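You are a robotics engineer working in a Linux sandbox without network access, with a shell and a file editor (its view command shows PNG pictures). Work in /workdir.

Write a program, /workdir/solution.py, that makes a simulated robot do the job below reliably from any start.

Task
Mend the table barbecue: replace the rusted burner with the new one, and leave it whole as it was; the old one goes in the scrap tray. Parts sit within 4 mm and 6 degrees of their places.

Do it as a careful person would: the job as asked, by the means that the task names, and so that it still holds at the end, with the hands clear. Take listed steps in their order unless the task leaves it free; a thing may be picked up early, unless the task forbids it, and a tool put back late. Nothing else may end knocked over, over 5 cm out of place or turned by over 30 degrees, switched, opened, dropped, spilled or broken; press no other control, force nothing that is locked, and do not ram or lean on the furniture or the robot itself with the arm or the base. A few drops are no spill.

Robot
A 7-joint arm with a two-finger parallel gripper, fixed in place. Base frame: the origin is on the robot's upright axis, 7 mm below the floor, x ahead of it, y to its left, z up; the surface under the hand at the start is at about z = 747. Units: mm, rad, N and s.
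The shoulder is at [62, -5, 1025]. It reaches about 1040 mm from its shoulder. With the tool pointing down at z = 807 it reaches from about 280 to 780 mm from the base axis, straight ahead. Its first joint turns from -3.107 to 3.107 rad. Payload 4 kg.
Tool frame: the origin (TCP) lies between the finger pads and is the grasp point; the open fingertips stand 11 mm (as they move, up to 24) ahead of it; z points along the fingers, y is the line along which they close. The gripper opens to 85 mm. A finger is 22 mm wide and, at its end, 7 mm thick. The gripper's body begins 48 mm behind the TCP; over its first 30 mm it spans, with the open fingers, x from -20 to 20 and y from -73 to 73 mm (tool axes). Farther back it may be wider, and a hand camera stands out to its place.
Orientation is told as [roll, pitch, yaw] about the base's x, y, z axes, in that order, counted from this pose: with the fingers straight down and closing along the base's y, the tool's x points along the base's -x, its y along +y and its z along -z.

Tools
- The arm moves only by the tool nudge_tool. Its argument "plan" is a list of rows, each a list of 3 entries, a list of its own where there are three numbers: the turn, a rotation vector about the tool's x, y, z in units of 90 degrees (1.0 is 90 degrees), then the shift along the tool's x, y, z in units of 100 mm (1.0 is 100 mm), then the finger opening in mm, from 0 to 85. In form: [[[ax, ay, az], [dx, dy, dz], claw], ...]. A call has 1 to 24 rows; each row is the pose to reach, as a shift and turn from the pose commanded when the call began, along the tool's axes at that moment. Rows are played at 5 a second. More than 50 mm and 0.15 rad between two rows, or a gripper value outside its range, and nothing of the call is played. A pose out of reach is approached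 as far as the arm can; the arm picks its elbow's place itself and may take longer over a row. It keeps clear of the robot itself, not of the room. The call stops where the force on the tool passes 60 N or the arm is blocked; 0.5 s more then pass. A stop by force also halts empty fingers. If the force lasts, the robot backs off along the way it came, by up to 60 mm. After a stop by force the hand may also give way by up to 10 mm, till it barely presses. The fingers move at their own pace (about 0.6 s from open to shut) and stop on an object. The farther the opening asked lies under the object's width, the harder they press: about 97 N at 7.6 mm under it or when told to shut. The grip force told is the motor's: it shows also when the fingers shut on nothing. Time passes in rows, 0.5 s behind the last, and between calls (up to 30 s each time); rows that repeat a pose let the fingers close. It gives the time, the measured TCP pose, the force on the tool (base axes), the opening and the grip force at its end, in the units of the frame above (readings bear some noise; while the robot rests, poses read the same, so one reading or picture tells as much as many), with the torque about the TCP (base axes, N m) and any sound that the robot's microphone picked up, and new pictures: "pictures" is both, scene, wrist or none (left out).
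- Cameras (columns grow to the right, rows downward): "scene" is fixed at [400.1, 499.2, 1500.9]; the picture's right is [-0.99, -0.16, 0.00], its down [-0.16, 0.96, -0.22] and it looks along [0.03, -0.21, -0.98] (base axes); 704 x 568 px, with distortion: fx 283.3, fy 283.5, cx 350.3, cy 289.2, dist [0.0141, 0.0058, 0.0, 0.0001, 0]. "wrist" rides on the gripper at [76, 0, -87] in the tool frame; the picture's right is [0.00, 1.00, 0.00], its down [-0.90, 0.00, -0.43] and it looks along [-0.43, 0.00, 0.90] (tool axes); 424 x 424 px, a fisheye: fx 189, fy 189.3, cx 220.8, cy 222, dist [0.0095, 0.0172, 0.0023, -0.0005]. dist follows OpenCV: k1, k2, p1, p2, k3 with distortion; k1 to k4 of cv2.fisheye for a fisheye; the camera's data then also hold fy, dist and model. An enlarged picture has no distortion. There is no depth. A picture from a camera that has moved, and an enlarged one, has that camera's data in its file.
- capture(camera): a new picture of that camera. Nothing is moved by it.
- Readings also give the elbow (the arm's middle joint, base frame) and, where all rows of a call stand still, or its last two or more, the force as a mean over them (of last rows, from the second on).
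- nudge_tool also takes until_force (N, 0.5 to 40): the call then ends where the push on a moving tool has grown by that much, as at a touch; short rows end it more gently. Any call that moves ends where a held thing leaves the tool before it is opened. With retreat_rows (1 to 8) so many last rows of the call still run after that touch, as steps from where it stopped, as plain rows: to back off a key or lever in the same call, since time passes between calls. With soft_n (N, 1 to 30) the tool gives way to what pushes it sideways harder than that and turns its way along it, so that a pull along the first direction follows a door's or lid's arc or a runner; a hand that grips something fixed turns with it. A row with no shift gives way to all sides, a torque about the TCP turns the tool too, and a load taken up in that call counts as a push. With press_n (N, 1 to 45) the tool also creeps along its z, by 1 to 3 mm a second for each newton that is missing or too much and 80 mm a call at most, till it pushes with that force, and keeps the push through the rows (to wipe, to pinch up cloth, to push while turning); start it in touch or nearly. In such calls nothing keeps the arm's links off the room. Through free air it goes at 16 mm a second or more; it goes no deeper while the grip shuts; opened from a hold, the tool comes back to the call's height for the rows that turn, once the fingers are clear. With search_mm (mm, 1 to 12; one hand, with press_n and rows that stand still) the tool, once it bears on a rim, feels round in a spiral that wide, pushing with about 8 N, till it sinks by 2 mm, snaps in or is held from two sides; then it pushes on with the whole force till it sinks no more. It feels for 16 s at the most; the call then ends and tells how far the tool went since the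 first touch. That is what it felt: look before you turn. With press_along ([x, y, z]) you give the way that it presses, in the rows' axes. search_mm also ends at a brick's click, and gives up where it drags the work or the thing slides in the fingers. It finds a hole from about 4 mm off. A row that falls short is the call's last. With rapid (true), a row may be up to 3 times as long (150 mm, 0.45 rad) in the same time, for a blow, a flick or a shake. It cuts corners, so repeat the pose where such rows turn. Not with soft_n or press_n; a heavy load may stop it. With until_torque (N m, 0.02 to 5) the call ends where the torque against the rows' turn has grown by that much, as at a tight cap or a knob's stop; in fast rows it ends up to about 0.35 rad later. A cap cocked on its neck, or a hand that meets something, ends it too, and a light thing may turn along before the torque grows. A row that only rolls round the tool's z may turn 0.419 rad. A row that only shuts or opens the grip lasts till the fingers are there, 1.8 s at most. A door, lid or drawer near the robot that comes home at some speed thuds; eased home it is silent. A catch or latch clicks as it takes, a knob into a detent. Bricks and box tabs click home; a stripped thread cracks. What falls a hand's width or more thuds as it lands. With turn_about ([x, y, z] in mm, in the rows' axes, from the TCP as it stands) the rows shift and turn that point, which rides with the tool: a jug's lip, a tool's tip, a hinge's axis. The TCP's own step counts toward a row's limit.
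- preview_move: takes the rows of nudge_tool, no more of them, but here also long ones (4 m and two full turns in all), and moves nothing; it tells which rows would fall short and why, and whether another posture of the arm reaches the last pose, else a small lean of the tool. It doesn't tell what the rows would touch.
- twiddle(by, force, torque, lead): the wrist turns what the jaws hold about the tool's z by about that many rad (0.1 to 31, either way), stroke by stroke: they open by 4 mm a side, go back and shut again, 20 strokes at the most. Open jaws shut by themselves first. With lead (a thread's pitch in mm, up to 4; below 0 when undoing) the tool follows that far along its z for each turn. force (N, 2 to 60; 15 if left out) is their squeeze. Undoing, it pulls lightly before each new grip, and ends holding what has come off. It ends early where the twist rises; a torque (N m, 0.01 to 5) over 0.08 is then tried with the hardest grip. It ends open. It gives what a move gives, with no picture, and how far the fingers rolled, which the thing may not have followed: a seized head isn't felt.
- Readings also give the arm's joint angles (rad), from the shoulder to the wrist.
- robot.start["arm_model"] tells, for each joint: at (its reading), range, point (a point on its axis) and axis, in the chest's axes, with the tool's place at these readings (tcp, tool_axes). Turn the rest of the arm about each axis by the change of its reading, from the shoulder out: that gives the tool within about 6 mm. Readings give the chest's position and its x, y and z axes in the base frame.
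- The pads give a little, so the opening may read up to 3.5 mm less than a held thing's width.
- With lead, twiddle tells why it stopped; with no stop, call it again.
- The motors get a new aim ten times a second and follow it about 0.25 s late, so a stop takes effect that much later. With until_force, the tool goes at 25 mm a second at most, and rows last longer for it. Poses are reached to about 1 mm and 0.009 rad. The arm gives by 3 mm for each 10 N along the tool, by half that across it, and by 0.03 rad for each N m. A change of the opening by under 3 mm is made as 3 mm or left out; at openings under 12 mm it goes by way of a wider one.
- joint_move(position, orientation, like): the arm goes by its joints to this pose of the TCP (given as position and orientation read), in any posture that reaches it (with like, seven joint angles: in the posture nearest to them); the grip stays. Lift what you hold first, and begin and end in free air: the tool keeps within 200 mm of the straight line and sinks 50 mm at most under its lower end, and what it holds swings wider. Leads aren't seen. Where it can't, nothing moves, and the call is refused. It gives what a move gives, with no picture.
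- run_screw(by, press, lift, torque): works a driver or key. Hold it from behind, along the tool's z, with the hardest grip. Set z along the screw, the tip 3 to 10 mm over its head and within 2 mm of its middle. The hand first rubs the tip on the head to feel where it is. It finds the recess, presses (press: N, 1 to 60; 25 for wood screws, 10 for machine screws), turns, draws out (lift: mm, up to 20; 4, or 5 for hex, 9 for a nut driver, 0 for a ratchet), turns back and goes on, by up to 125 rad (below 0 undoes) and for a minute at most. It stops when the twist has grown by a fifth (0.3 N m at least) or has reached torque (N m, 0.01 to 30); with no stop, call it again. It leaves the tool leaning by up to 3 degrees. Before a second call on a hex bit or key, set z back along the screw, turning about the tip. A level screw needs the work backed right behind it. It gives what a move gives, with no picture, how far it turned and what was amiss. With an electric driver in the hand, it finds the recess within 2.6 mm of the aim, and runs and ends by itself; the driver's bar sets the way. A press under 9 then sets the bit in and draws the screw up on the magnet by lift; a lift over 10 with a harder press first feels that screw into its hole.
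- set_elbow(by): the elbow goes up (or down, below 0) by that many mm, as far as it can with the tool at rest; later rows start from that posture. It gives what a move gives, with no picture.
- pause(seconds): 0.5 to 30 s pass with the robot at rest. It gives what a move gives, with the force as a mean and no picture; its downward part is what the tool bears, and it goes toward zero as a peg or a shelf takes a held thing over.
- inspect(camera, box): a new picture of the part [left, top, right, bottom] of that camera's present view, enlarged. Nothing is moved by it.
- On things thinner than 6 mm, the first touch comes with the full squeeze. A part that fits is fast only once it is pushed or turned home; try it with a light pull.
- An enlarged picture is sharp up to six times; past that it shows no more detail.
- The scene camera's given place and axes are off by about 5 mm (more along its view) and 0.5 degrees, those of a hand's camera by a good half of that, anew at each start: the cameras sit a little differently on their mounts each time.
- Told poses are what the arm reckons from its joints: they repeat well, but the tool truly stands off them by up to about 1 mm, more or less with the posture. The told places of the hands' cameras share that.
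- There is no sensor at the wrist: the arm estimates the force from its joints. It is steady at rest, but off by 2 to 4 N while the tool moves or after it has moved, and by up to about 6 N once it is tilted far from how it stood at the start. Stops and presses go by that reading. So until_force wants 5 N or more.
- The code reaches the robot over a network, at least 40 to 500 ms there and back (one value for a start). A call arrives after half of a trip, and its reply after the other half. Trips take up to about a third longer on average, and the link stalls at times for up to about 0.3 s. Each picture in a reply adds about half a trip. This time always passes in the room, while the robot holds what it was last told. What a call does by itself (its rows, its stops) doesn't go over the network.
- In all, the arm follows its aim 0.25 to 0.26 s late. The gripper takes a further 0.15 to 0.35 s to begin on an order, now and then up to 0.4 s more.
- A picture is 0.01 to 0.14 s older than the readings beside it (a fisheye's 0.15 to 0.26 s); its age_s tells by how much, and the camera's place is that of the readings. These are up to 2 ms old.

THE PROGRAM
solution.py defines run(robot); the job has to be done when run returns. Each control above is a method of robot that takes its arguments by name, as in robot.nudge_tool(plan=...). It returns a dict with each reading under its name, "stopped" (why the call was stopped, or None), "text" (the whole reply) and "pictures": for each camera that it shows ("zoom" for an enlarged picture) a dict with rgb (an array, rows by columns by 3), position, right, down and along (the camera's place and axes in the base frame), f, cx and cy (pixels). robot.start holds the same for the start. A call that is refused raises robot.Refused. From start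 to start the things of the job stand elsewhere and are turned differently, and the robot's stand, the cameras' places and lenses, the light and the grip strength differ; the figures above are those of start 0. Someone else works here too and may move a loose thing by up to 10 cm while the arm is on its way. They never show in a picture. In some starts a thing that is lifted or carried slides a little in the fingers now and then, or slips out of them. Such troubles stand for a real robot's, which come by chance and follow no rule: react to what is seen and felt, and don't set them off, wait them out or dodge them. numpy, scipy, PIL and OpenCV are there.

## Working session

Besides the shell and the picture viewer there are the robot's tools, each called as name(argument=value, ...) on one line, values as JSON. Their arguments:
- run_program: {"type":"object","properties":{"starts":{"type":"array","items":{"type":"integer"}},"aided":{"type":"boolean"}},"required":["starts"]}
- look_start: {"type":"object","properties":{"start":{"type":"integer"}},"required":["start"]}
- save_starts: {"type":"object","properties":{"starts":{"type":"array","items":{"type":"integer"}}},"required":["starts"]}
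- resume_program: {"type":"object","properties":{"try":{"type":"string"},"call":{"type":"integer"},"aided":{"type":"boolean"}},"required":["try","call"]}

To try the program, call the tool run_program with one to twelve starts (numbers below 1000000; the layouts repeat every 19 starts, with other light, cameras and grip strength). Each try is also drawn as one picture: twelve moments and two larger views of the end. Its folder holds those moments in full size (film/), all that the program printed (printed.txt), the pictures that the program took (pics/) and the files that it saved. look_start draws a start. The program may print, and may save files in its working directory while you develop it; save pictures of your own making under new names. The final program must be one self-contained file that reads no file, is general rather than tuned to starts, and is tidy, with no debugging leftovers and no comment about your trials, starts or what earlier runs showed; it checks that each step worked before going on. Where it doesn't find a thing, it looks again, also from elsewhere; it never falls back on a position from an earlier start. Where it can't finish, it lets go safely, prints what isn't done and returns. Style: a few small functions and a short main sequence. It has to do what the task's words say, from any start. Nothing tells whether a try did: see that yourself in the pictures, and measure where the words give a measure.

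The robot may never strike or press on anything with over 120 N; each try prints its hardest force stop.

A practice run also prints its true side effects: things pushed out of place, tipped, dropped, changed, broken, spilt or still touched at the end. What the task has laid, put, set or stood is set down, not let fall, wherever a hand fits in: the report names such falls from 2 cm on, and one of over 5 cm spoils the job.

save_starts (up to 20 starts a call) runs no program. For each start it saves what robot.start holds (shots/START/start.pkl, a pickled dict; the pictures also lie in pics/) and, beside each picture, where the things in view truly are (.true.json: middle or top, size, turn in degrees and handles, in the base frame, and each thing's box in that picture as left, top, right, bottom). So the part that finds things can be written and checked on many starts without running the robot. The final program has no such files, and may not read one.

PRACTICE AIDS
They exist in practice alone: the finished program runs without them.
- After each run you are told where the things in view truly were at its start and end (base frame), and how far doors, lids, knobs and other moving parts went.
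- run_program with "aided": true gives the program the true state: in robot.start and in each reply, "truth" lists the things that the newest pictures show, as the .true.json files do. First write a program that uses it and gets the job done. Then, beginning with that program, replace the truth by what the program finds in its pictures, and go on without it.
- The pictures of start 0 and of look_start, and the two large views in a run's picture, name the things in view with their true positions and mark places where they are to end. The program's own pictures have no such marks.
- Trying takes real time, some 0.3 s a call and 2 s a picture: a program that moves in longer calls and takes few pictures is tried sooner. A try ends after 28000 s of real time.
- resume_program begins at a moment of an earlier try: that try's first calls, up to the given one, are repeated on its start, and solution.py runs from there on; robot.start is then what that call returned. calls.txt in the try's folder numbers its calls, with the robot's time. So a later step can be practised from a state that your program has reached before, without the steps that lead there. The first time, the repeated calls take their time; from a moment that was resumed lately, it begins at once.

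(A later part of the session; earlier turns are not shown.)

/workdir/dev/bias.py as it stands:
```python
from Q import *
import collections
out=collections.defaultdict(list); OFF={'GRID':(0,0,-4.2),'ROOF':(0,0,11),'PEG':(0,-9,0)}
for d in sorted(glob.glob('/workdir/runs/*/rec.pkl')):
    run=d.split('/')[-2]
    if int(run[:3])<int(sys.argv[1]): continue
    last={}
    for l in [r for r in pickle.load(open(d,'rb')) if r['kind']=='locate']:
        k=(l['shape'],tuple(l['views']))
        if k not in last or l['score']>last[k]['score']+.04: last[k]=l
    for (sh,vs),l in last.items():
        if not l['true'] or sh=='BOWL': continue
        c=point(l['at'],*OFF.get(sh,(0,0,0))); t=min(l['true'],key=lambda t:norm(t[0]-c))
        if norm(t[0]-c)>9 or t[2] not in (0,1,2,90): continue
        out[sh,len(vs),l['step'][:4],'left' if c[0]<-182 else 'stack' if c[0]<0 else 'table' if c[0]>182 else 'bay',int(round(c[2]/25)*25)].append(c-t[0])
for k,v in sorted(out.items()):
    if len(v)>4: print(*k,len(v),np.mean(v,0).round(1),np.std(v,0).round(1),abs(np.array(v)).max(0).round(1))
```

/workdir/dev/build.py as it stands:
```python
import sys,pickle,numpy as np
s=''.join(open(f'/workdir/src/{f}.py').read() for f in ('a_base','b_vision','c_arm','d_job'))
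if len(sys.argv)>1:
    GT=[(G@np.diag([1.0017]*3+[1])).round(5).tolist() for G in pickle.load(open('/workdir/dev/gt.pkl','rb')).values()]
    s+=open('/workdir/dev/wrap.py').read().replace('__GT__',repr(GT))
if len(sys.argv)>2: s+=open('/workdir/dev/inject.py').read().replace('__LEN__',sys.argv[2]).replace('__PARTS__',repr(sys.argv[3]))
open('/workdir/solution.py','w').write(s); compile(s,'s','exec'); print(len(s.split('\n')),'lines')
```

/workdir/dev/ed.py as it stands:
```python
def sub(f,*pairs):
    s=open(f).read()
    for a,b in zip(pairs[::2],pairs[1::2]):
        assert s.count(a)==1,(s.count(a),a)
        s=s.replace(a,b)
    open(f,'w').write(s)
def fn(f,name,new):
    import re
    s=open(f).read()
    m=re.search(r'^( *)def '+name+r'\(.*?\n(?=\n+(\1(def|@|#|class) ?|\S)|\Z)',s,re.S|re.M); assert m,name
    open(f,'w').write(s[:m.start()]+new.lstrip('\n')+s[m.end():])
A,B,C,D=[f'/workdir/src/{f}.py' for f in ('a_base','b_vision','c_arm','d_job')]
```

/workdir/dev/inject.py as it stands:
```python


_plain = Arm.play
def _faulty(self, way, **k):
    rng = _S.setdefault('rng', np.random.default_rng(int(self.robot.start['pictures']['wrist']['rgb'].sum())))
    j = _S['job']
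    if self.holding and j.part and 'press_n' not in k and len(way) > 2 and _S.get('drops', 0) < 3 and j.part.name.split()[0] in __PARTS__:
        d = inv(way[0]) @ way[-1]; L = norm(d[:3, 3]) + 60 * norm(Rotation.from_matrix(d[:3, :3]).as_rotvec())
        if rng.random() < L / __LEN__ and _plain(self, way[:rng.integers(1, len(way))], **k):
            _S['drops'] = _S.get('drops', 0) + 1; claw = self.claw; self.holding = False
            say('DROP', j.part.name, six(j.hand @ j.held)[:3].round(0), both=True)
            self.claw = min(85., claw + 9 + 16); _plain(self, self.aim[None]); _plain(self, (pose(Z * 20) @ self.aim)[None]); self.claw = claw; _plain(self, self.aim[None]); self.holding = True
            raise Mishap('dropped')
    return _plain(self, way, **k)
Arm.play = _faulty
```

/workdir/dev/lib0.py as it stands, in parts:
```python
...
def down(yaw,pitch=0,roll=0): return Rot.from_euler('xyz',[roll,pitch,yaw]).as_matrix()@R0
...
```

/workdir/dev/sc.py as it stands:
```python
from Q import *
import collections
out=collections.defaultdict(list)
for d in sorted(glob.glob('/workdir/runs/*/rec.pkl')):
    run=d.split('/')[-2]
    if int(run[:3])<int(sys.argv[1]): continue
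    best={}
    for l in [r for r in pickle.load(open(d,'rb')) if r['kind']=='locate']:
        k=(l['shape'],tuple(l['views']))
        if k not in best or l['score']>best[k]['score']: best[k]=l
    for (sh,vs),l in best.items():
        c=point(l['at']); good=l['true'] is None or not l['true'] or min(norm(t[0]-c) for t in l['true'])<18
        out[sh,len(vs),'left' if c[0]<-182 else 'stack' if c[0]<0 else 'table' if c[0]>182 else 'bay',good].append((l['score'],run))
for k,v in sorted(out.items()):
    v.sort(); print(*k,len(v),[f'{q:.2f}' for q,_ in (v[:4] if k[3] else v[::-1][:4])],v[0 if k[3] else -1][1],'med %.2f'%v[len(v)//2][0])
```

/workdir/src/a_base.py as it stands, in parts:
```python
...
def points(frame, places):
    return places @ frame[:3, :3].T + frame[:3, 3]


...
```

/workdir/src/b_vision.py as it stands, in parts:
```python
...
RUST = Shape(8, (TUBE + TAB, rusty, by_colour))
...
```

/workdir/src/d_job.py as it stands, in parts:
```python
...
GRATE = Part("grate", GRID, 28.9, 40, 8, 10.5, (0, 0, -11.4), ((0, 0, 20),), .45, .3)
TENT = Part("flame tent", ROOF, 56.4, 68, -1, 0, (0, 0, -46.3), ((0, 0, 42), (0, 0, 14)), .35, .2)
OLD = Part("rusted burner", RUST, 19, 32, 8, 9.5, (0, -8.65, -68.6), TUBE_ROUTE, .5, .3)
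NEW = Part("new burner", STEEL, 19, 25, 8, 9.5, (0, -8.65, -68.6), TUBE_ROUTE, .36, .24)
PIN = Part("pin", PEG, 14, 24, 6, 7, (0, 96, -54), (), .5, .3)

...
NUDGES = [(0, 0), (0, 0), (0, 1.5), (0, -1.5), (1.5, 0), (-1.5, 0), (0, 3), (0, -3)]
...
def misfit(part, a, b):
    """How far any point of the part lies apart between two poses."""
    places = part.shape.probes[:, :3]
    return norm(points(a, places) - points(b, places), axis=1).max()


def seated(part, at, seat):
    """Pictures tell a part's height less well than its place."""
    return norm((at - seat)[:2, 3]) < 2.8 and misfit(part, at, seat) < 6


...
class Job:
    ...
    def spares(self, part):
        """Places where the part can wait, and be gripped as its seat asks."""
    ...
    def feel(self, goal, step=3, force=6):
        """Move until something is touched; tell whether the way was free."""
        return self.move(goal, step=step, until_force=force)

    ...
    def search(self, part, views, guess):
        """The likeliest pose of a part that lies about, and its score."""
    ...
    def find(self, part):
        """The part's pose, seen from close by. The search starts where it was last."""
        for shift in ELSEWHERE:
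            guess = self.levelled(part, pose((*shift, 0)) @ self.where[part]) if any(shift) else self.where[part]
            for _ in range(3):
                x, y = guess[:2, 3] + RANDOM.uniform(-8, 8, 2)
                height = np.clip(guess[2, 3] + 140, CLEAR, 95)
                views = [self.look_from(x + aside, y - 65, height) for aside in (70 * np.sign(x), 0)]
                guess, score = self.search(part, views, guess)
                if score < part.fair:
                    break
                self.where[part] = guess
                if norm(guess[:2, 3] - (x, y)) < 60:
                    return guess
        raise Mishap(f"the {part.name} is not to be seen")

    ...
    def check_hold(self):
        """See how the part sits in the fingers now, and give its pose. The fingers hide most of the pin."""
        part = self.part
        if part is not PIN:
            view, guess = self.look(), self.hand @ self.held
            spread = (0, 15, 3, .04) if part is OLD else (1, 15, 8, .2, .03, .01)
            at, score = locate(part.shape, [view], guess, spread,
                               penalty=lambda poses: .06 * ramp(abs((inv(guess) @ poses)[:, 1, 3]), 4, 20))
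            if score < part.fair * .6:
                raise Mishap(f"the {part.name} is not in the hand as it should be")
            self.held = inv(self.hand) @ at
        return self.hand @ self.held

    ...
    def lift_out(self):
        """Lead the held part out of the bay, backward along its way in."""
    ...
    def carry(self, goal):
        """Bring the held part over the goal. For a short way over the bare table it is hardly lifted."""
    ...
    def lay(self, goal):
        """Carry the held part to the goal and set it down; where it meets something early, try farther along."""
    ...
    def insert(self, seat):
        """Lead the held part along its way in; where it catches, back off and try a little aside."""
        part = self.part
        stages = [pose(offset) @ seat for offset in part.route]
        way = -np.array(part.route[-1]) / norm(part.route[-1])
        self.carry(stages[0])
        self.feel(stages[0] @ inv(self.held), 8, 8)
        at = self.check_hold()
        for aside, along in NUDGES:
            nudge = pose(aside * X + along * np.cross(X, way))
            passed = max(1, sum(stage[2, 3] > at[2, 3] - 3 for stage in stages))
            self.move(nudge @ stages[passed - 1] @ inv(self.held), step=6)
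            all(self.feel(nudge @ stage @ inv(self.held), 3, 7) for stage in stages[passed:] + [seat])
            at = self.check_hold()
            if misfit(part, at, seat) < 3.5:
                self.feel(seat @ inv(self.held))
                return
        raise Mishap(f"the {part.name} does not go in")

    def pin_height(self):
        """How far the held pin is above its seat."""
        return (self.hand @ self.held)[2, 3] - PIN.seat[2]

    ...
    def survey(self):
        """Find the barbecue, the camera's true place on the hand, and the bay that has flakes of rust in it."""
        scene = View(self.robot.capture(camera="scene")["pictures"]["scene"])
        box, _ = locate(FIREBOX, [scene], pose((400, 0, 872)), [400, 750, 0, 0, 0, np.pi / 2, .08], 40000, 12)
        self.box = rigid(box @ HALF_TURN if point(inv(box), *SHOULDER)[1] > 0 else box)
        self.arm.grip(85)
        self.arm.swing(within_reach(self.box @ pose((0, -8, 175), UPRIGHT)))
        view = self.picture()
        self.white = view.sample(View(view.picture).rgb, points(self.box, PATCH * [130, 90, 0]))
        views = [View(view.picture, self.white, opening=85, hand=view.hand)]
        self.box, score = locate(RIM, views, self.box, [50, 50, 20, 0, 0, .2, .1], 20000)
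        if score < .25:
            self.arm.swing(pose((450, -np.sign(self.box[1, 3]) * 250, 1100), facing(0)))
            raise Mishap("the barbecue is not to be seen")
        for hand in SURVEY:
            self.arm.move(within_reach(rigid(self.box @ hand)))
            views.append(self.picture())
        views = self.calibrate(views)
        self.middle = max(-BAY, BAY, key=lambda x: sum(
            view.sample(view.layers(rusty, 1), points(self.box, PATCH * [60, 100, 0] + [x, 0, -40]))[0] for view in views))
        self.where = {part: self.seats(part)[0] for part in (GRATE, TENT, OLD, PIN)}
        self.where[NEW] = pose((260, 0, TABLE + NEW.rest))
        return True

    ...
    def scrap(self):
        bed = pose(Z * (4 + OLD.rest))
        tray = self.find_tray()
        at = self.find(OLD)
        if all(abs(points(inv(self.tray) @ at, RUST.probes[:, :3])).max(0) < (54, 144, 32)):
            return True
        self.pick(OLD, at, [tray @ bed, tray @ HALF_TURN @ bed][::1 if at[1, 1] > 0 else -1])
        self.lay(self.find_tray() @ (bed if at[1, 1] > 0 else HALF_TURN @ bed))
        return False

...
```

```bash
cd /workdir/dev && cat > /tmp/e1.py <<'EOF'
from ed import *
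sub(D,
'''        if all(abs(points(inv(self.tray) @ at, RUST.probes[:, :3])).max(0) < (54, 144, 32)):''',
'''        if all(abs(points(inv(self.tray) @ at, np.outer([-119, 117], Y))).max(0) < (56, 146, 30)):''',
'''    return norm((at - seat)[:2, 3]) < 2.8 and misfit(part, at, seat) < 6''',
'''    return norm((at - seat)[:2, 3]) < 3.3 and misfit(part, at, seat) < 6.5''',
'''                guess, score = self.search(part, views, guess)
                if score < part.fair:
                    break
''',
'''                guess, score = self.search(part, views, guess)
                expected = misfit(part, guess, self.where[part]) < 8
                if score < part.fair * (.75 if expected else 1):
                    break
''',
'''        if score < .25:
            self.arm.swing''','''        if score < .18:
            self.arm.swing''',
'part.fair * .6:','part.fair * .5:',
'(0, 96, -54), (), .5, .3)','(0, 96, -54), (), .5, .34)',
'''        self.carry(stages[0])
        self.feel(stages[0] @ inv(self.held), 8, 8)
        at = self.check_hold()
        for aside, along in NUDGES:
''','''        self.carry(stages[0])
        self.feel(stages[0] @ inv(self.held), 8, 8)
        at = self.check_hold()
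        for aside, along in NUDGES:
            if abs(self.held[2, 1]) > .16:
                break
''',
'''                self.feel(seat @ inv(self.held))
                return
        raise Mishap''','''                self.feel(seat @ inv(self.held))
                return
        self.where[part] = at
        self.lift_out()
        for spare in self.spares(part)[:1]:
            self.lay(spare)
        raise Mishap''',
'''where it catches, back off and try a little aside."""''',
'''where it catches, try a little aside. If it hangs crooked, lay it down."""''')
EOF
cp /tmp/e1.py ./_e.py && python3 _e.py && cd .. && python3 dev/build.py dev && cat dev/wrap.py && cat dev/lg.sh && ls runs | tail -20
```

```text
1118 lines


# ======== dev wrapper
import pickle, time, traceback
np.set_printoptions(linewidth=200, suppress=True, precision=1)
_GT = __GT__
_LOG = open('log.txt', 'w'); _REC = []; _S = dict(job=None, truth=None, G=None, step='')
def say(*a, both=False):
    t = _S['job'].arm.reply['t'] if _S['job'] else 0
    print(f'{t:6.1f}', *a, file=_LOG, flush=True)
    if both: print(f'{t:.0f}', *a)
def six(A):
    A = rigid(A); return np.r_[A[:3, 3], np.degrees(Rotation.from_matrix(A[:3, :3]).as_rotvec())].round(1)
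_NAMES = {id(v): k for k, v in list(globals().items()) if isinstance(v, Shape)}
_TRUE = {'GRID': ('wire grate', (0, 0, -4.2)), 'ROOF': ('flame tent', (0, 0, 11)), 'RUST': ('rusted burner', (0, 0, 0)), 'STEEL': ('burner', (0, 0, 0)),
         'PEG': ('burner pin', (0, -9, 0)), 'KNOB': ('burner pin', (0, -9, 0)), 'BOWL': ('scrap tray', (0, 0, 17.5))}
def _truth(name):
    G = _S['G']; out = []
    for t in _S['truth'] or []:
        if t['name'] == name and G is not None:
            c = point(inv(G), *t['centre'])
            if norm(c - [-90, -9 * (name == 'burner'), {'wire grate': -15.6, 'flame tent': -35}.get(name, -68)]) > 6 and not (name == 'burner pin' and norm(c - [-90, 96, -63]) < 6):
                out.append((c, round(float(np.degrees(wrap(np.radians(t['yaw']) - np.arctan2(G[1, 0], G[0, 0])))), 1), t['tilt']))
    return out
_locate = locate
def locate(shape, views, guess, spread, tries=1500, fine=1.4, penalty=lambda poses: 0):
    t0 = time.process_time(); at, q = _locate(shape, views, guess, spread, tries, fine, penalty); n = _NAMES[id(shape)]; x = ''
    if n in _TRUE:
        ts = _truth(_TRUE[n][0]); c = point(at, *_TRUE[n][1])
        if ts: t = min(ts, key=lambda t: norm(t[0] - c)); x = f'ERR {(c - t[0]).round(1)} true yaw {t[1]} tilt {t[2]}'
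    _REC.append(dict(kind='locate', shape=n, views=[getattr(v, 'index', None) for v in views], frames=[v.frame for v in views], guess=guess, spread=spread, at=at, score=q, step=_S['step'], true=_truth(_TRUE[n][0]) if n in _TRUE else None))
    say('   ', n, [getattr(v, 'index', None) for v in views], tries, f'{q:.2f}', six(at), x, f'{time.process_time() - t0:.1f}s')
    return at, q
_picture = Job.picture
def picture(self):
    r = self.robot.capture(camera='wrist'); c = r['pictures']['wrist']; _S['truth'] = r.get('truth')
    v = View(c, self.white, self.mount, self.arm.reply['opening'], self.arm.at); v.index = sum(x['kind'] == 'pic' for x in _REC)
    _REC.append(dict(kind='pic', tag=_S['step'], truth=r.get('truth'), hand=self.arm.at, opening=v.opening, white=self.white, mount=self.mount, box=self.box, G=_S['G'], held=self.held if self.part else None, cam={k: c[k] for k in c if k != 'rgb'}, png=cv2.imencode('.png', c['rgb'])[1]))
    return v
Job.picture = picture
def _traced(cls, name, show):
    f = getattr(cls, name)
    def g(self, *a, **k):
        try: r = f(self, *a, **k)
        except Mishap:
            if name == 'play': show(self, None, *a, **k)
            raise
        show(self, r, *a, **k); return r
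    setattr(cls, name, g)
def _play(self, r, way=None, **k):
    j = _S['job']; l = self.reply; R = rigid(j.box)[:3, :3]; st = l['stopped'] or ''
    extra = [x for x in l['text'].split('\n') if x.split(':')[0] not in ('t', 'position', 'orientation', 'contact_force', 'moment', 'opening', 'grip_force', 'joint angles', 'elbow', 'chest position', 'chest axes', 'mean force', "joints allow a turn about the tool's z of") and 'changed by as much' not in x and x.strip()]
    say('  >', six(j.hand @ inv(pose(axes=UPRIGHT))), 'F', (R.T @ l['contact_force']).round(0), 'M', (R.T @ l['moment']).round(1), 'o', l['opening'], 'STOP' if st else '', *[f'{a}={b}' for a, b in k.items() if a in ('until_force', 'press_n')], ' '.join(extra)[:150],
        ('SHORT ' + str(l['joint angles'])) if way is not None and not st and distance(way[-1], self.at) > 4 and 'press_n' not in k else '')
    if st and 'changed by as much' not in st: say('STOP', st[:60], both='left the tool' not in st)
_traced(Arm, 'play', _play)
_traced(Arm, 'swing', lambda s, r, g: (_play(s, r), say('  swing', np.round(s.reply['joint angles'], 2).tolist(), 'like', posture(g).round(2).tolist())))
def _cal(j, r, views):
    if _S['G'] is not None: say('CAL', six(inv(_S['G']) @ j.box), f"{100 * (j.size / norm(_S['G'][:3, 0]) - 1):.2f}%", 'mount', six(j.mount))
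_traced(Job, 'calibrate', _cal)
_traced(Job, 'release', lambda j, r: say('released'))
_attempt = Job.attempt
def attempt(self, step, *a):
    _S['job'] = self; _S['step'] = name = step.__name__ + (' ' + a[0].name if a else ''); n = [0]
    if self.robot.start.get('truth') and _S['G'] is None:
        c = np.mean([t['centre'] for t in self.robot.start['truth'] if t['name'] == 'wire grate'], 0); _S['G'] = min((np.array(g) for g in _GT), key=lambda g: norm(g[:2, 3] - c[:2]))
        say('gt off', (point(inv(_S['G']), *c) - [0, 0, -15.6]).round(1))
    def traced(*a):
        n[0] += 1; say('STEP', name, n[0])
        try: return step(*a)
        except Mishap as m: say('MISHAP', name, ':', m, both=str(m) != 'dropped' and _S.get('last') != str(m)); _S['last'] = str(m); raise
    r = _attempt(self, traced, *a)
    if n[0] > (2 if name.startswith(('fit ', 'scrap')) else 1): say(name, 'x', n[0], both=True)
    return r
Job.attempt = attempt
_run = run
def run(robot):
    try:
        _run(robot)
        j = _S['job']
        if _S['G'] is not None:
            j.arm.move(within_reach(rigid(j.box @ pose((160, -30, 170), UPRIGHT)))); j.picture()
            say('END', *[f"{n.split()[-1]}{t[0].round(0).astype(int)}{t[1]:.0f}/{t[2]}" for n in ('wire grate', 'flame tent', 'burner', 'burner pin', 'rusted burner', 'scrap tray') for t in _truth(n)], both=True)
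    finally: pickle.dump(_REC, open('rec.pkl', 'wb'))
#!/bin/bash
# lg.sh RUN t0 t1 [pattern to keep]
awk -v a=$2 -v b=$3 '$1+0>=a && $1+0<=b' /workdir/runs/$1/log.txt | grep -E "${4:-.}" | sed -E 's/ +/ /g; s/\[ /[/g; s/ \]/]/g; s/\.( |\])/\1/g; s/-0( |\])/0\1/g; s/until_force=/u/; s/true yaw/y/' | cut -c1-${5:-170}
027_start18
027_start4
027_start6
027_start7
029_start22
029_start26
029_start27
029_start28
029_start30
029_start31
029_start34
029_start35
030_start34
031_start34
032_start20
032_start23
032_start24
032_start32
032_start37
032_start41
```

run_program(starts=[57,58,59,60,61,62,63,64,65,66], aided=true)

```text
start 57: the program ran to its end; ended at 416 s after 247 calls; force stops 0; side effects: none; picture: runs/033_start57/film.png
truly, at the start (base frame, mm): burner middle [415.0, 409.0, 756.0], turned -42.0 degrees; flame tent middle [196.0, 589.0, 833.0], turned -45.0 degrees; flame tent middle [312.0, 472.0, 833.0], turned -45.0 degrees; wire grate middle [196.0, 589.0, 851.0], turned -45.0 degrees; wire grate middle [312.0, 472.0, 851.0], turned -45.0 degrees; scrap top [517.0, 252.0, 751.0], turned -33.0 degrees; first barbecue dial middle [93.0, 486.0, 803.0], turned to 0.0 degrees (shut 0.0, open 90.0); second barbecue dial middle [209.0, 370.0, 803.0], turned to 0.0 degrees (shut 0.0, open 90.0); table barbecue middle [250.0, 527.0, 806.0], turned -45.0 degrees
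truly, at the end (base frame, mm): flame tent middle [196.0, 589.0, 833.0], turned -45.0 degrees; flame tent middle [312.0, 473.0, 833.0], turned -45.0 degrees; wire grate middle [196.0, 589.0, 851.0], turned -45.0 degrees; wire grate middle [312.0, 473.0, 851.0], turned -45.0 degrees; rusted burner middle [524.0, 266.0, 760.0], turned -33.0 degrees; scrap top [518.0, 252.0, 751.0], turned -33.0 degrees; table barbecue middle [250.0, 527.0, 806.0], turned -45.0 degrees; scrap tray middle [518.0, 252.0, 764.0], turned -33.0 degrees; leaflet middle [690.0, 586.0, 876.0], turned -46.0 degrees
truly, parts that move: first barbecue dial turns from 0 (shut) to 90 (open) degrees: 0 at the start, 0 to 0 on the way, 0 at the end; second barbecue dial turns from 0 (shut) to 90 (open) degrees: 0 at the start, 0 to 0 on the way, 0 at the end
122 MISHAP draw_pin : the part slipped out
139 draw_pin x 2
220 MISHAP fit new burner : the new burner needs a new grip
263 fit new burner x 3
416 END grate[ 89   0 -15]0/0 tent[ 89   0 -35]0/0 burner[ 90 -10 -69]0/0 burner[ 412    5 -115]12/0 tray[ 419  -11 -110]12/0

start 58: the program ran to its end; ended at 399 s after 230 calls; force stops 0; side effects: none; picture: runs/033_start58/film.png
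truly, at the start (base frame, mm): burner middle [477.0, 389.0, 754.0], turned -49.0 degrees; flame tent middle [212.0, 639.0, 838.0], turned -46.0 degrees; flame tent middle [338.0, 511.0, 838.0], turned -46.0 degrees; wire grate middle [212.0, 639.0, 858.0], turned -46.0 degrees; wire grate middle [338.0, 511.0, 858.0], turned -46.0 degrees; scrap top [554.0, 273.0, 748.0], turned -41.0 degrees; first barbecue dial middle [99.0, 528.0, 806.0], turned to 0.0 degrees (shut 0.0, open 90.0); second barbecue dial middle [225.0, 400.0, 806.0], turned to 0.0 degrees (shut 0.0, open 90.0); table barbecue middle [271.0, 570.0, 809.0], turned -46.0 degrees
truly, at the end (base frame, mm): flame tent middle [212.0, 639.0, 838.0], turned -46.0 degrees; flame tent middle [338.0, 511.0, 838.0], turned -46.0 degrees; wire grate middle [212.0, 639.0, 858.0], turned -46.0 degrees; wire grate middle [338.0, 511.0, 858.0], turned -45.0 degrees; rusted burner middle [557.0, 274.0, 758.0], turned -42.0 degrees; scrap top [554.0, 273.0, 748.0], turned -41.0 degrees; second barbecue dial middle [225.0, 400.0, 806.0], turned to 0.0 degrees (shut 0.0, open 90.0); table barbecue middle [271.0, 570.0, 809.0], turned -46.0 degrees; first barbecue dial middle [99.0, 528.0, 806.0], turned to 0.0 degrees (shut 0.0, open 90.0); scrap tray middle [554.0, 273.0, 763.0], turned -41.0 degrees; leaflet middle [746.0, 555.0, 887.0], turned -44.0 degrees
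truly, parts that move: first barbecue dial turns from 0 (shut) to 90 (open) degrees: 0 at the start, 0 to 0 on the way, 0 at the end; second barbecue dial turns from 0 (shut) to 90 (open) degrees: 0 at the start, 0 to 0 on the way, 0 at the end
399 END grate[ 90   0 -15]0/0 tent[ 90   0 -35]-0/0 burner[ 89  -9 -68]-0/0 burner[ 412   -9 -115]4/0 tray[ 411  -12 -110]4/0

start 59: the program ran to its end; ended at 478 s after 270 calls; force stops 0; side effects: none; picture: runs/033_start59/film.png
truly, at the start (base frame, mm): burner middle [317.0, 450.0, 745.0], turned 137.0 degrees; flame tent middle [60.0, 625.0, 823.0], turned -42.0 degrees; flame tent middle [185.0, 513.0, 823.0], turned -42.0 degrees; wire grate middle [60.0, 625.0, 842.0], turned -42.0 degrees; wire grate middle [185.0, 513.0, 842.0], turned -42.0 degrees; scrap top [395.0, 317.0, 740.0], turned -52.0 degrees; second barbecue dial middle [86.0, 403.0, 793.0], turned to 0.0 degrees (shut 0.0, open 90.0); first barbecue dial middle [-39.0, 515.0, 793.0], turned to 0.0 degrees (shut 0.0, open 90.0); table barbecue middle [119.0, 565.0, 796.0], turned -42.0 degrees
truly, at the end (base frame, mm): flame tent middle [60.0, 625.0, 823.0], turned -42.0 degrees; flame tent middle [185.0, 511.0, 823.0], turned -41.0 degrees; wire grate middle [60.0, 625.0, 842.0], turned -42.0 degrees; wire grate middle [185.0, 514.0, 842.0], turned -42.0 degrees; rusted burner middle [391.0, 314.0, 749.0], turned -51.0 degrees; scrap top [395.0, 317.0, 740.0], turned -52.0 degrees; table barbecue middle [119.0, 565.0, 796.0], turned -42.0 degrees; scrap tray middle [395.0, 317.0, 753.0], turned -52.0 degrees; leaflet middle [572.0, 605.0, 876.0], turned -45.0 degrees
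truly, parts that move: second barbecue dial turns from 0 (shut) to 90 (open) degrees: 0 at the start, 0 to 0 on the way, 0 at the end; first barbecue dial turns from 0 (shut) to 90 (open) degrees: 0 at the start, 0 to 0 on the way, 0 at the end
230 MISHAP fit new burner : the new burner needs a new grip
303 fit new burner x 3
477 END grate[ 89   1 -15]-0/0 tent[ 91  -1 -36]1/0 burner[ 90  -8 -69]-0/0 burner[ 396  -11 -115]-9/0 tray[ 397   -6 -110]-10/0

start 60: the program ran to its end; ended at 483 s after 253 calls; force stops 0; side effects: none; picture: runs/033_start60/film.png
truly, at the start (base frame, mm): burner middle [496.0, 405.0, 754.0], turned 129.0 degrees; flame tent middle [241.0, 642.0, 839.0], turned -49.0 degrees; flame tent middle [361.0, 506.0, 839.0], turned -49.0 degrees; wire grate middle [241.0, 642.0, 859.0], turned -49.0 degrees; wire grate middle [361.0, 506.0, 859.0], turned -49.0 degrees; scrap top [562.0, 267.0, 748.0], turned -39.0 degrees; first barbecue dial middle [121.0, 536.0, 806.0], turned to 0.0 degrees (shut 0.0, open 90.0)
truly, at the end (base frame, mm): flame tent middle [241.0, 642.0, 839.0], turned -49.0 degrees; flame tent middle [361.0, 505.0, 839.0], turned -49.0 degrees; wire grate middle [241.0, 642.0, 859.0], turned -49.0 degrees; wire grate middle [362.0, 506.0, 859.0], turned -49.0 degrees; rusted burner middle [563.0, 265.0, 758.0], turned -39.0 degrees; scrap top [562.0, 267.0, 748.0], turned -39.0 degrees; table barbecue middle [296.0, 570.0, 809.0], turned -49.0 degrees; first barbecue dial middle [121.0, 536.0, 806.0], turned to 0.0 degrees (shut 0.0, open 90.0); scrap tray middle [562.0, 267.0, 762.0], turned -39.0 degrees; leaflet middle [760.0, 524.0, 879.0], turned -42.0 degrees
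truly, parts that move: first barbecue dial turns from 0 (shut) to 90 (open) degrees: 0 at the start, 0 to 0 on the way, 0 at the end; second barbecue dial turns from 0 (shut) to 90 (open) degrees: 0 at the start, 0 to 0 on the way, 0 at the end
128 MISHAP draw_pin : the part slipped out
148 draw_pin x 2
307 MISHAP fit_pin : the pin needs a new grip
401 fit_pin x 2
483 END grate[ 90   1 -15]-0/0 tent[ 90   0 -35]-0/0 burner[ 90  -8 -69]-0/0 burner[ 401   -8 -115]10/0 tray[ 399   -7 -111]10/0

start 61: the program ran to its end; ended at 448 s after 227 calls; force stops 0; side effects: none; picture: runs/033_start61/film.png
truly, at the start (base frame, mm): burner middle [550.0, 337.0, 755.0], turned 136.0 degrees; flame tent middle [281.0, 566.0, 835.0], turned -45.0 degrees; flame tent middle [401.0, 445.0, 835.0], turned -45.0 degrees; wire grate middle [281.0, 566.0, 854.0], turned -45.0 degrees; wire grate middle [401.0, 445.0, 854.0], turned -45.0 degrees; scrap top [622.0, 216.0, 750.0], turned -26.0 degrees; second barbecue dial middle [295.0, 339.0, 805.0], turned to 0.0 degrees (shut 0.0, open 90.0); first barbecue dial middle [174.0, 459.0, 805.0], turned to 0.0 degrees (shut 0.0, open 90.0); table barbecue middle [337.0, 501.0, 808.0], turned -45.0 degrees
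truly, at the end (base frame, mm): flame tent middle [281.0, 566.0, 835.0], turned -45.0 degrees; flame tent middle [400.0, 443.0, 835.0], turned -45.0 degrees; wire grate middle [281.0, 566.0, 854.0], turned -45.0 degrees; wire grate middle [402.0, 445.0, 854.0], turned -45.0 degrees; rusted burner middle [621.0, 214.0, 759.0], turned -26.0 degrees; scrap top [622.0, 216.0, 750.0], turned -26.0 degrees; second barbecue dial middle [295.0, 339.0, 805.0], turned to 0.0 degrees (shut 0.0, open 90.0); table barbecue middle [337.0, 501.0, 808.0], turned -45.0 degrees; first barbecue dial middle [174.0, 459.0, 805.0], turned to 0.0 degrees (shut 0.0, open 90.0); scrap tray middle [622.0, 216.0, 764.0], turned -26.0 degrees; leaflet middle [779.0, 514.0, 882.0], turned -45.0 degrees
truly, parts that move: second barbecue dial turns from 0 (shut) to 90 (open) degrees: 0 at the start, 0 to 0 on the way, 0 at the end; first barbecue dial turns from 0 (shut) to 90 (open) degrees: 0 at the start, 0 to 0 on the way, 0 at the end
448 END grate[ 90   1 -15]0/0 tent[ 90  -2 -35]0/0 burner[ 90  -8 -68]0/0 burner[ 425   -8 -115]19/0 tray[ 424   -5 -110]19/0

start 62: the program ran to its end; ended at 441 s after 226 calls; force stops 0; side effects: none; picture: runs/033_start62/film.png
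truly, at the start (base frame, mm): burner middle [365.0, 325.0, 759.0], turned -56.0 degrees; flame tent middle [163.0, 611.0, 843.0], turned -52.0 degrees; flame tent middle [274.0, 472.0, 843.0], turned -52.0 degrees; wire grate middle [163.0, 611.0, 862.0], turned -52.0 degrees; wire grate middle [274.0, 472.0, 862.0], turned -52.0 degrees; scrap top [495.0, 244.0, 754.0], turned -42.0 degrees; first barbecue dial middle [40.0, 514.0, 811.0], turned to 0.0 degrees (shut 0.0, open 90.0); second barbecue dial middle [151.0, 375.0, 811.0], turned to 0.0 degrees (shut 0.0, open 90.0); table barbecue middle [214.0, 538.0, 814.0], turned -52.0 degrees
truly, at the end (base frame, mm): burner middle [157.0, 606.0, 810.0], turned -52.0 degrees; flame tent middle [163.0, 611.0, 843.0], turned -52.0 degrees; flame tent middle [273.0, 472.0, 843.0], turned -52.0 degrees; wire grate middle [163.0, 611.0, 862.0], turned -52.0 degrees; wire grate middle [273.0, 472.0, 862.0], turned -52.0 degrees; rusted burner middle [496.0, 245.0, 763.0], turned -42.0 degrees; scrap top [495.0, 244.0, 754.0], turned -42.0 degrees; second barbecue dial middle [151.0, 375.0, 811.0], turned to 0.0 degrees (shut 0.0, open 90.0); table barbecue middle [214.0, 538.0, 814.0], turned -52.0 degrees; first barbecue dial middle [40.0, 514.0, 811.0], turned to 0.0 degrees (shut 0.0, open 90.0); scrap tray middle [495.0, 244.0, 768.0], turned -42.0 degrees; leaflet middle [678.0, 498.0, 888.0], turned -58.0 degrees
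truly, parts that move: first barbecue dial turns from 0 (shut) to 90 (open) degrees: 0 at the start, 0 to 0 on the way, 0 at the end; second barbecue dial turns from 0 (shut) to 90 (open) degrees: 0 at the start, 0 to 0 on the way, 0 at the end
441 END grate[ 89  -1 -16]-0/0 tent[ 89  -1 -35]-0/0 burner[ 90  -9 -68]-0/0 burner[ 408   33 -116]10/0 tray[ 408   32 -111]10/0

start 63: the program ran to its end; ended at 504 s after 263 calls; force stops 0; side effects: none; picture: runs/033_start63/film.png
truly, at the start (base frame, mm): burner middle [532.0, 45.0, 749.0], turned 85.0 degrees; flame tent middle [450.0, 391.0, 836.0], turned -91.0 degrees; flame tent middle [446.0, 205.0, 836.0], turned -91.0 degrees; wire grate middle [450.0, 391.0, 857.0], turned -91.0 degrees; wire grate middle [446.0, 205.0, 857.0], turned -91.0 degrees; scrap top [491.0, -94.0, 743.0], turned -96.0 degrees; table barbecue middle [442.0, 298.0, 806.0], turned -91.0 degrees; second barbecue dial middle [282.0, 209.0, 803.0], turned to 0.0 degrees (shut 0.0, open 90.0); first barbecue dial middle [287.0, 394.0, 803.0], turned to 0.0 degrees (shut 0.0, open 90.0); scrap tray middle [491.0, -94.0, 757.0], turned -96.0 degrees
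truly, at the end (base frame, mm): burner middle [441.0, 391.0, 802.0], turned -91.0 degrees; flame tent middle [450.0, 391.0, 836.0], turned -91.0 degrees; flame tent middle [444.0, 206.0, 836.0], turned -92.0 degrees; wire grate middle [450.0, 391.0, 857.0], turned -91.0 degrees; wire grate middle [447.0, 205.0, 857.0], turned -91.0 degrees; rusted burner middle [479.0, -92.0, 753.0], turned -96.0 degrees; scrap top [491.0, -94.0, 743.0], turned -96.0 degrees; second barbecue dial middle [283.0, 209.0, 803.0], turned to 0.0 degrees (shut 0.0, open 90.0); table barbecue middle [442.0, 298.0, 806.0], turned -91.0 degrees; first barbecue dial middle [287.0, 394.0, 803.0], turned to 0.0 degrees (shut 0.0, open 90.0); scrap tray middle [491.0, -94.0, 757.0], turned -96.0 degrees
truly, parts that move: second barbecue dial turns from 0 (shut) to 90 (open) degrees: 0 at the start, 0 to 0 on the way, 0 at the end; first barbecue dial turns from 0 (shut) to 90 (open) degrees: 0 at the start, 0 to 0 on the way, 0 at the end
249 MISHAP fit new burner : the new burner needs a new grip
321 fit new burner x 3
504 END grate[ 90   1 -15]0/0 tent[ 89  -2 -36]-1/0 burner[ 90  -9 -68]0/0 burner[ 376   39 -116]-5/0 tray[ 378   50 -112]-5/0

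start 64: the program ran to its end; ended at 568 s after 293 calls; force stops 0; side effects: none; picture: runs/033_start64/film.png
truly, at the start (base frame, mm): burner middle [503.0, -15.0, 756.0], turned -98.0 degrees; flame tent middle [459.0, 293.0, 839.0], turned -93.0 degrees; flame tent middle [450.0, 116.0, 839.0], turned -93.0 degrees; wire grate middle [459.0, 293.0, 858.0], turned -93.0 degrees; wire grate middle [450.0, 116.0, 858.0], turned -93.0 degrees; scrap top [452.0, -153.0, 750.0], turned -80.0 degrees; second barbecue dial middle [294.0, 123.0, 807.0], turned to 0.0 degrees (shut 0.0, open 90.0); table barbecue middle [449.0, 205.0, 810.0], turned -93.0 degrees; first barbecue dial middle [303.0, 301.0, 807.0], turned to 0.0 degrees (shut 0.0, open 90.0); scrap tray middle [452.0, -153.0, 764.0], turned -80.0 degrees
truly, at the end (base frame, mm): flame tent middle [459.0, 293.0, 839.0], turned -93.0 degrees; flame tent middle [449.0, 116.0, 839.0], turned -93.0 degrees; wire grate middle [459.0, 293.0, 858.0], turned -93.0 degrees; wire grate middle [450.0, 116.0, 858.0], turned -93.0 degrees; rusted burner middle [452.0, -152.0, 760.0], turned -80.0 degrees; scrap top [452.0, -154.0, 750.0], turned -79.0 degrees; second barbecue dial middle [294.0, 123.0, 807.0], turned to 0.0 degrees (shut 0.0, open 90.0); table barbecue middle [449.0, 205.0, 810.0], turned -93.0 degrees; scrap tray middle [452.0, -154.0, 764.0], turned -79.0 degrees; first barbecue dial middle [303.0, 301.0, 807.0], turned to 0.0 degrees (shut 0.0, open 90.0)
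truly, parts that move: second barbecue dial turns from 0 (shut) to 90 (open) degrees: 0 at the start, 0 to 0 on the way, 0 at the end; first barbecue dial turns from 0 (shut) to 90 (open) degrees: 0 at the start, 0 to 0 on the way, 0 at the end
250 MISHAP fit new burner : the new burner needs a new grip
298 fit new burner x 3
337 MISHAP fit_pin : the part slipped out
395 MISHAP fit_pin : the pin needs a new grip
488 fit_pin x 3
568 END grate[ 90   0 -16]-0/0 tent[ 90  -1 -35]-0/0 burner[ 360   15 -115]13/0 tray[ 362   15 -111]14/0

start 65: the program ran to its end; ended at 461 s after 256 calls; force stops 0; side effects: none; picture: runs/033_start65/film.png
truly, at the start (base frame, mm): burner middle [449.0, 281.0, 755.0], turned 139.0 degrees; flame tent middle [267.0, 568.0, 839.0], turned -49.0 degrees; flame tent middle [384.0, 433.0, 839.0], turned -49.0 degrees; wire grate middle [267.0, 568.0, 859.0], turned -49.0 degrees; wire grate middle [384.0, 433.0, 859.0], turned -49.0 degrees; scrap top [572.0, 198.0, 750.0], turned -58.0 degrees; second barbecue dial middle [265.0, 330.0, 807.0], turned to 0.0 degrees (shut 0.0, open 90.0); table barbecue middle [321.0, 497.0, 810.0], turned -49.0 degrees; first barbecue dial middle [148.0, 465.0, 807.0], turned to 0.0 degrees (shut 0.0, open 90.0); scrap tray middle [572.0, 198.0, 765.0], turned -58.0 degrees
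truly, at the end (base frame, mm): flame tent middle [267.0, 568.0, 839.0], turned -49.0 degrees; flame tent middle [383.0, 431.0, 839.0], turned -49.0 degrees; wire grate middle [267.0, 568.0, 859.0], turned -49.0 degrees; wire grate middle [385.0, 433.0, 859.0], turned -49.0 degrees; rusted burner middle [569.0, 196.0, 760.0], turned -58.0 degrees; scrap top [572.0, 198.0, 750.0], turned -58.0 degrees; second barbecue dial middle [265.0, 330.0, 807.0], turned to 0.0 degrees (shut 0.0, open 90.0); table barbecue middle [321.0, 497.0, 810.0], turned -49.0 degrees; first barbecue dial middle [148.0, 465.0, 807.0], turned to 0.0 degrees (shut 0.0, open 90.0); scrap tray middle [572.0, 198.0, 765.0], turned -58.0 degrees; leaflet middle [739.0, 504.0, 875.0], turned -59.0 degrees
truly, parts that move: second barbecue dial turns from 0 (shut) to 90 (open) degrees: 0 at the start, 0 to 0 on the way, 0 at the end; first barbecue dial turns from 0 (shut) to 90 (open) degrees: 0 at the start, 0 to 0 on the way, 0 at the end
230 MISHAP fit new burner : the new burner needs a new grip
301 fit new burner x 3
461 END grate[ 90   1 -15]0/0 tent[ 91  -2 -35]0/0 burner[ 90  -9 -69]0/0 burner[ 391  -15 -115]-9/0 tray[ 392  -12 -110]-9/0

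start 66: the program ran to its end; ended at 440 s after 249 calls; force stops 0; side effects: none; picture: runs/033_start66/film.png
truly, at the start (base frame, mm): burner middle [677.0, -140.0, 807.0], turned -131.0 degrees; burner middle [408.0, -357.0, 753.0], turned -125.0 degrees; flame tent middle [684.0, -146.0, 842.0], turned -131.0 degrees; flame tent middle [559.0, -288.0, 842.0], turned -131.0 degrees; wire grate middle [684.0, -146.0, 862.0], turned -131.0 degrees; wire grate middle [559.0, -288.0, 862.0], turned -131.0 degrees; scrap top [349.0, -481.0, 747.0], turned -129.0 degrees; second barbecue dial middle [434.0, -179.0, 808.0], turned to 0.0 degrees (shut 0.0, open 90.0); first barbecue dial middle [558.0, -36.0, 808.0], turned to 0.0 degrees (shut 0.0, open 90.0); table barbecue middle [617.0, -213.0, 811.0], turned -131.0 degrees
truly, at the end (base frame, mm): burner middle [677.0, -140.0, 807.0], turned -131.0 degrees; flame tent middle [684.0, -146.0, 842.0], turned -131.0 degrees; flame tent middle [559.0, -289.0, 842.0], turned -131.0 degrees; wire grate middle [684.0, -146.0, 862.0], turned -131.0 degrees; wire grate middle [559.0, -289.0, 862.0], turned -131.0 degrees; rusted burner middle [348.0, -480.0, 757.0], turned -129.0 degrees; scrap top [349.0, -481.0, 747.0], turned -129.0 degrees; second barbecue dial middle [434.0, -179.0, 808.0], turned to 0.0 degrees (shut 0.0, open 90.0); table barbecue middle [617.0, -213.0, 811.0], turned -131.0 degrees; scrap tray middle [349.0, -481.0, 762.0], turned -129.0 degrees; leaflet middle [671.0, -634.0, 875.0], turned -125.0 degrees
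truly, parts that move: second barbecue dial turns from 0 (shut) to 90 (open) degrees: 0 at the start, 0 to 0 on the way, 0 at the end; first barbecue dial turns from 0 (shut) to 90 (open) degrees: 0 at the start, 0 to 0 on the way, 0 at the end
227 MISHAP fit new burner : the fingers missed the new burner
278 fit new burner x 3
440 END grate[ 90   0 -16]0/0 tent[ 90   0 -35]0/0 burner[ 90  -8 -68]0/0 burner[ 359  -31 -116]2/0 tray[ 359  -30 -111]2/0
```

```bash
cd /workdir/dev && python3 bias.py 33 2>&1 | tail -20; python3 sc.py 33 2>&1 | tail -20
```

```text
PEG 2 fit_ left -125 14 [-1.8  0.5  0.2] [1.1 0.9 2.3] [4.1 2.4 7.3]
ROOF 1 fit  bay -25 19 [-0.5  1.3 -1.8] [0.5 0.9 0.8] [1.7 2.8 2.8]
ROOF 1 fit  bay 0 10 [-0.2 -0.1 -2.1] [0.7 1.2 0.9] [1.5 2.9 3.2]
ROOF 1 fit  bay 25 10 [-0.2 -0.3 -1.7] [0.9 0.5 0.9] [1.4 1.  3.1]
ROOF 1 fit  stack 25 10 [-0.1 -0.3 -0.7] [0.9 1.7 1.3] [2.  3.7 2.5]
ROOF 1 take bay -25 9 [ 0.1  1.5 -1.3] [0.5 0.8 0.8] [1.  2.9 2.4]
ROOF 1 take stack 25 10 [-0.7  0.8 -1. ] [1.2 2.5 1.3] [3.3 5.2 2.9]
ROOF 2 fit  bay -25 10 [0.3 0.6 0.3] [0.3 0.7 0.7] [0.9 1.8 1.2]
ROOF 2 fit  stack 25 10 [-0.2  0.1  0.2] [0.5 1.  0.8] [1.1 2.5 1.5]
ROOF 2 take bay -25 10 [0.3 0.9 0.5] [0.3 0.4 0.6] [0.7 1.5 1.4]
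RUST 1 scra bay -75 10 [-0.1 -0.1 -0.4] [0.6 1.2 1.8] [1.4 2.9 3.3]
RUST 1 scra table 25 9 [ 1.   1.2 -0.8] [0.6 1.5 1.2] [1.8 3.4 2.6]
RUST 2 scra bay -75 10 [ 0.2 -0.5  0.2] [0.4 0.7 1.4] [0.8 1.6 2.6]
RUST 2 scra table -125 10 [ 0.7  1.1 -3.6] [0.8 0.9 2.4] [1.6 2.6 8.2]
STEEL 1 fit  bay -75 10 [-0.1  0.5 -0.4] [0.9 0.6 0.4] [2.3 1.8 1. ]
STEEL 1 fit  bay -25 10 [-0.4  0.7 -0.3] [0.3 0.3 0.4] [0.7 1.5 0.6]
STEEL 1 fit  bay 25 10 [0.  0.3 0.2] [0.7 0.5 0.4] [1.1 1.1 1.1]
STEEL 1 fit  table -125 15 [ 0.6  0.  -0.7] [0.7 0.7 0.5] [1.7 1.4 1.6]
STEEL 2 fit  bay -75 10 [-0.1  0.5  0.2] [0.3 0.4 0.3] [0.8 1.  0.6]
STEEL 2 fit  table -125 20 [ 0.5 -0.1  0.2] [0.7 0.7 1.3] [1.9 1.6 2.2]
GRID 2 stack True 10 ['0.63', '0.65', '0.66', '0.67'] 033_start66 med 0.68
PADS 6 bay True 5 ['0.65', '0.68', '0.71', '0.72'] 033_start59 med 0.71
PADS 6 stack True 5 ['0.59', '0.64', '0.68', '0.68'] 033_start58 med 0.68
PEG 2 left True 17 ['0.58', '0.58', '0.64', '0.67'] 033_start58 med 0.71
RIM 1 bay True 1 ['0.30'] 033_start59 med 0.30
RIM 1 table True 9 ['0.28', '0.32', '0.37', '0.39'] 033_start57 med 0.40
RIM 6 bay True 1 ['0.26'] 033_start59 med 0.26
RIM 6 table True 9 ['0.23', '0.25', '0.26', '0.27'] 033_start61 med 0.29
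ROOF 1 bay True 49 ['0.18', '0.18', '0.19', '0.19'] 033_start63 med 0.24
ROOF 1 stack True 20 ['0.15', '0.16', '0.16', '0.17'] 033_start62 med 0.19
ROOF 2 bay True 20 ['0.38', '0.39', '0.40', '0.40'] 033_start59 med 0.42
ROOF 2 stack True 10 ['0.29', '0.31', '0.32', '0.32'] 033_start59 med 0.33
RUST 1 bay True 10 ['0.38', '0.44', '0.47', '0.51'] 033_start58 med 0.52
RUST 1 table True 10 ['0.47', '0.54', '0.54', '0.58'] 033_start58 med 0.60
RUST 2 bay True 10 ['0.52', '0.52', '0.53', '0.53'] 033_start59 med 0.54
RUST 2 table True 10 ['0.48', '0.50', '0.51', '0.54'] 033_start63 med 0.57
STEEL 1 bay True 30 ['0.43', '0.44', '0.45', '0.46'] 033_start61 med 0.51
STEEL 1 table True 15 ['0.39', '0.49', '0.53', '0.56'] 033_start59 med 0.57
STEEL 2 bay True 10 ['0.26', '0.28', '0.31', '0.31'] 033_start58 med 0.33
STEEL 2 table True 20 ['0.36', '0.39', '0.40', '0.42'] 033_start63 med 0.46
```

```bash
cd /workdir/dev && cat > _e.py <<'EOF'
from ed import *
sub(D,'68, -1, 0, (0, 0, -46.3)','68, -1, 0, (0, .9, -46.3)')
EOF
python3 _e.py && cd .. && python3 dev/build.py dev
```

```text
1118 lines
```

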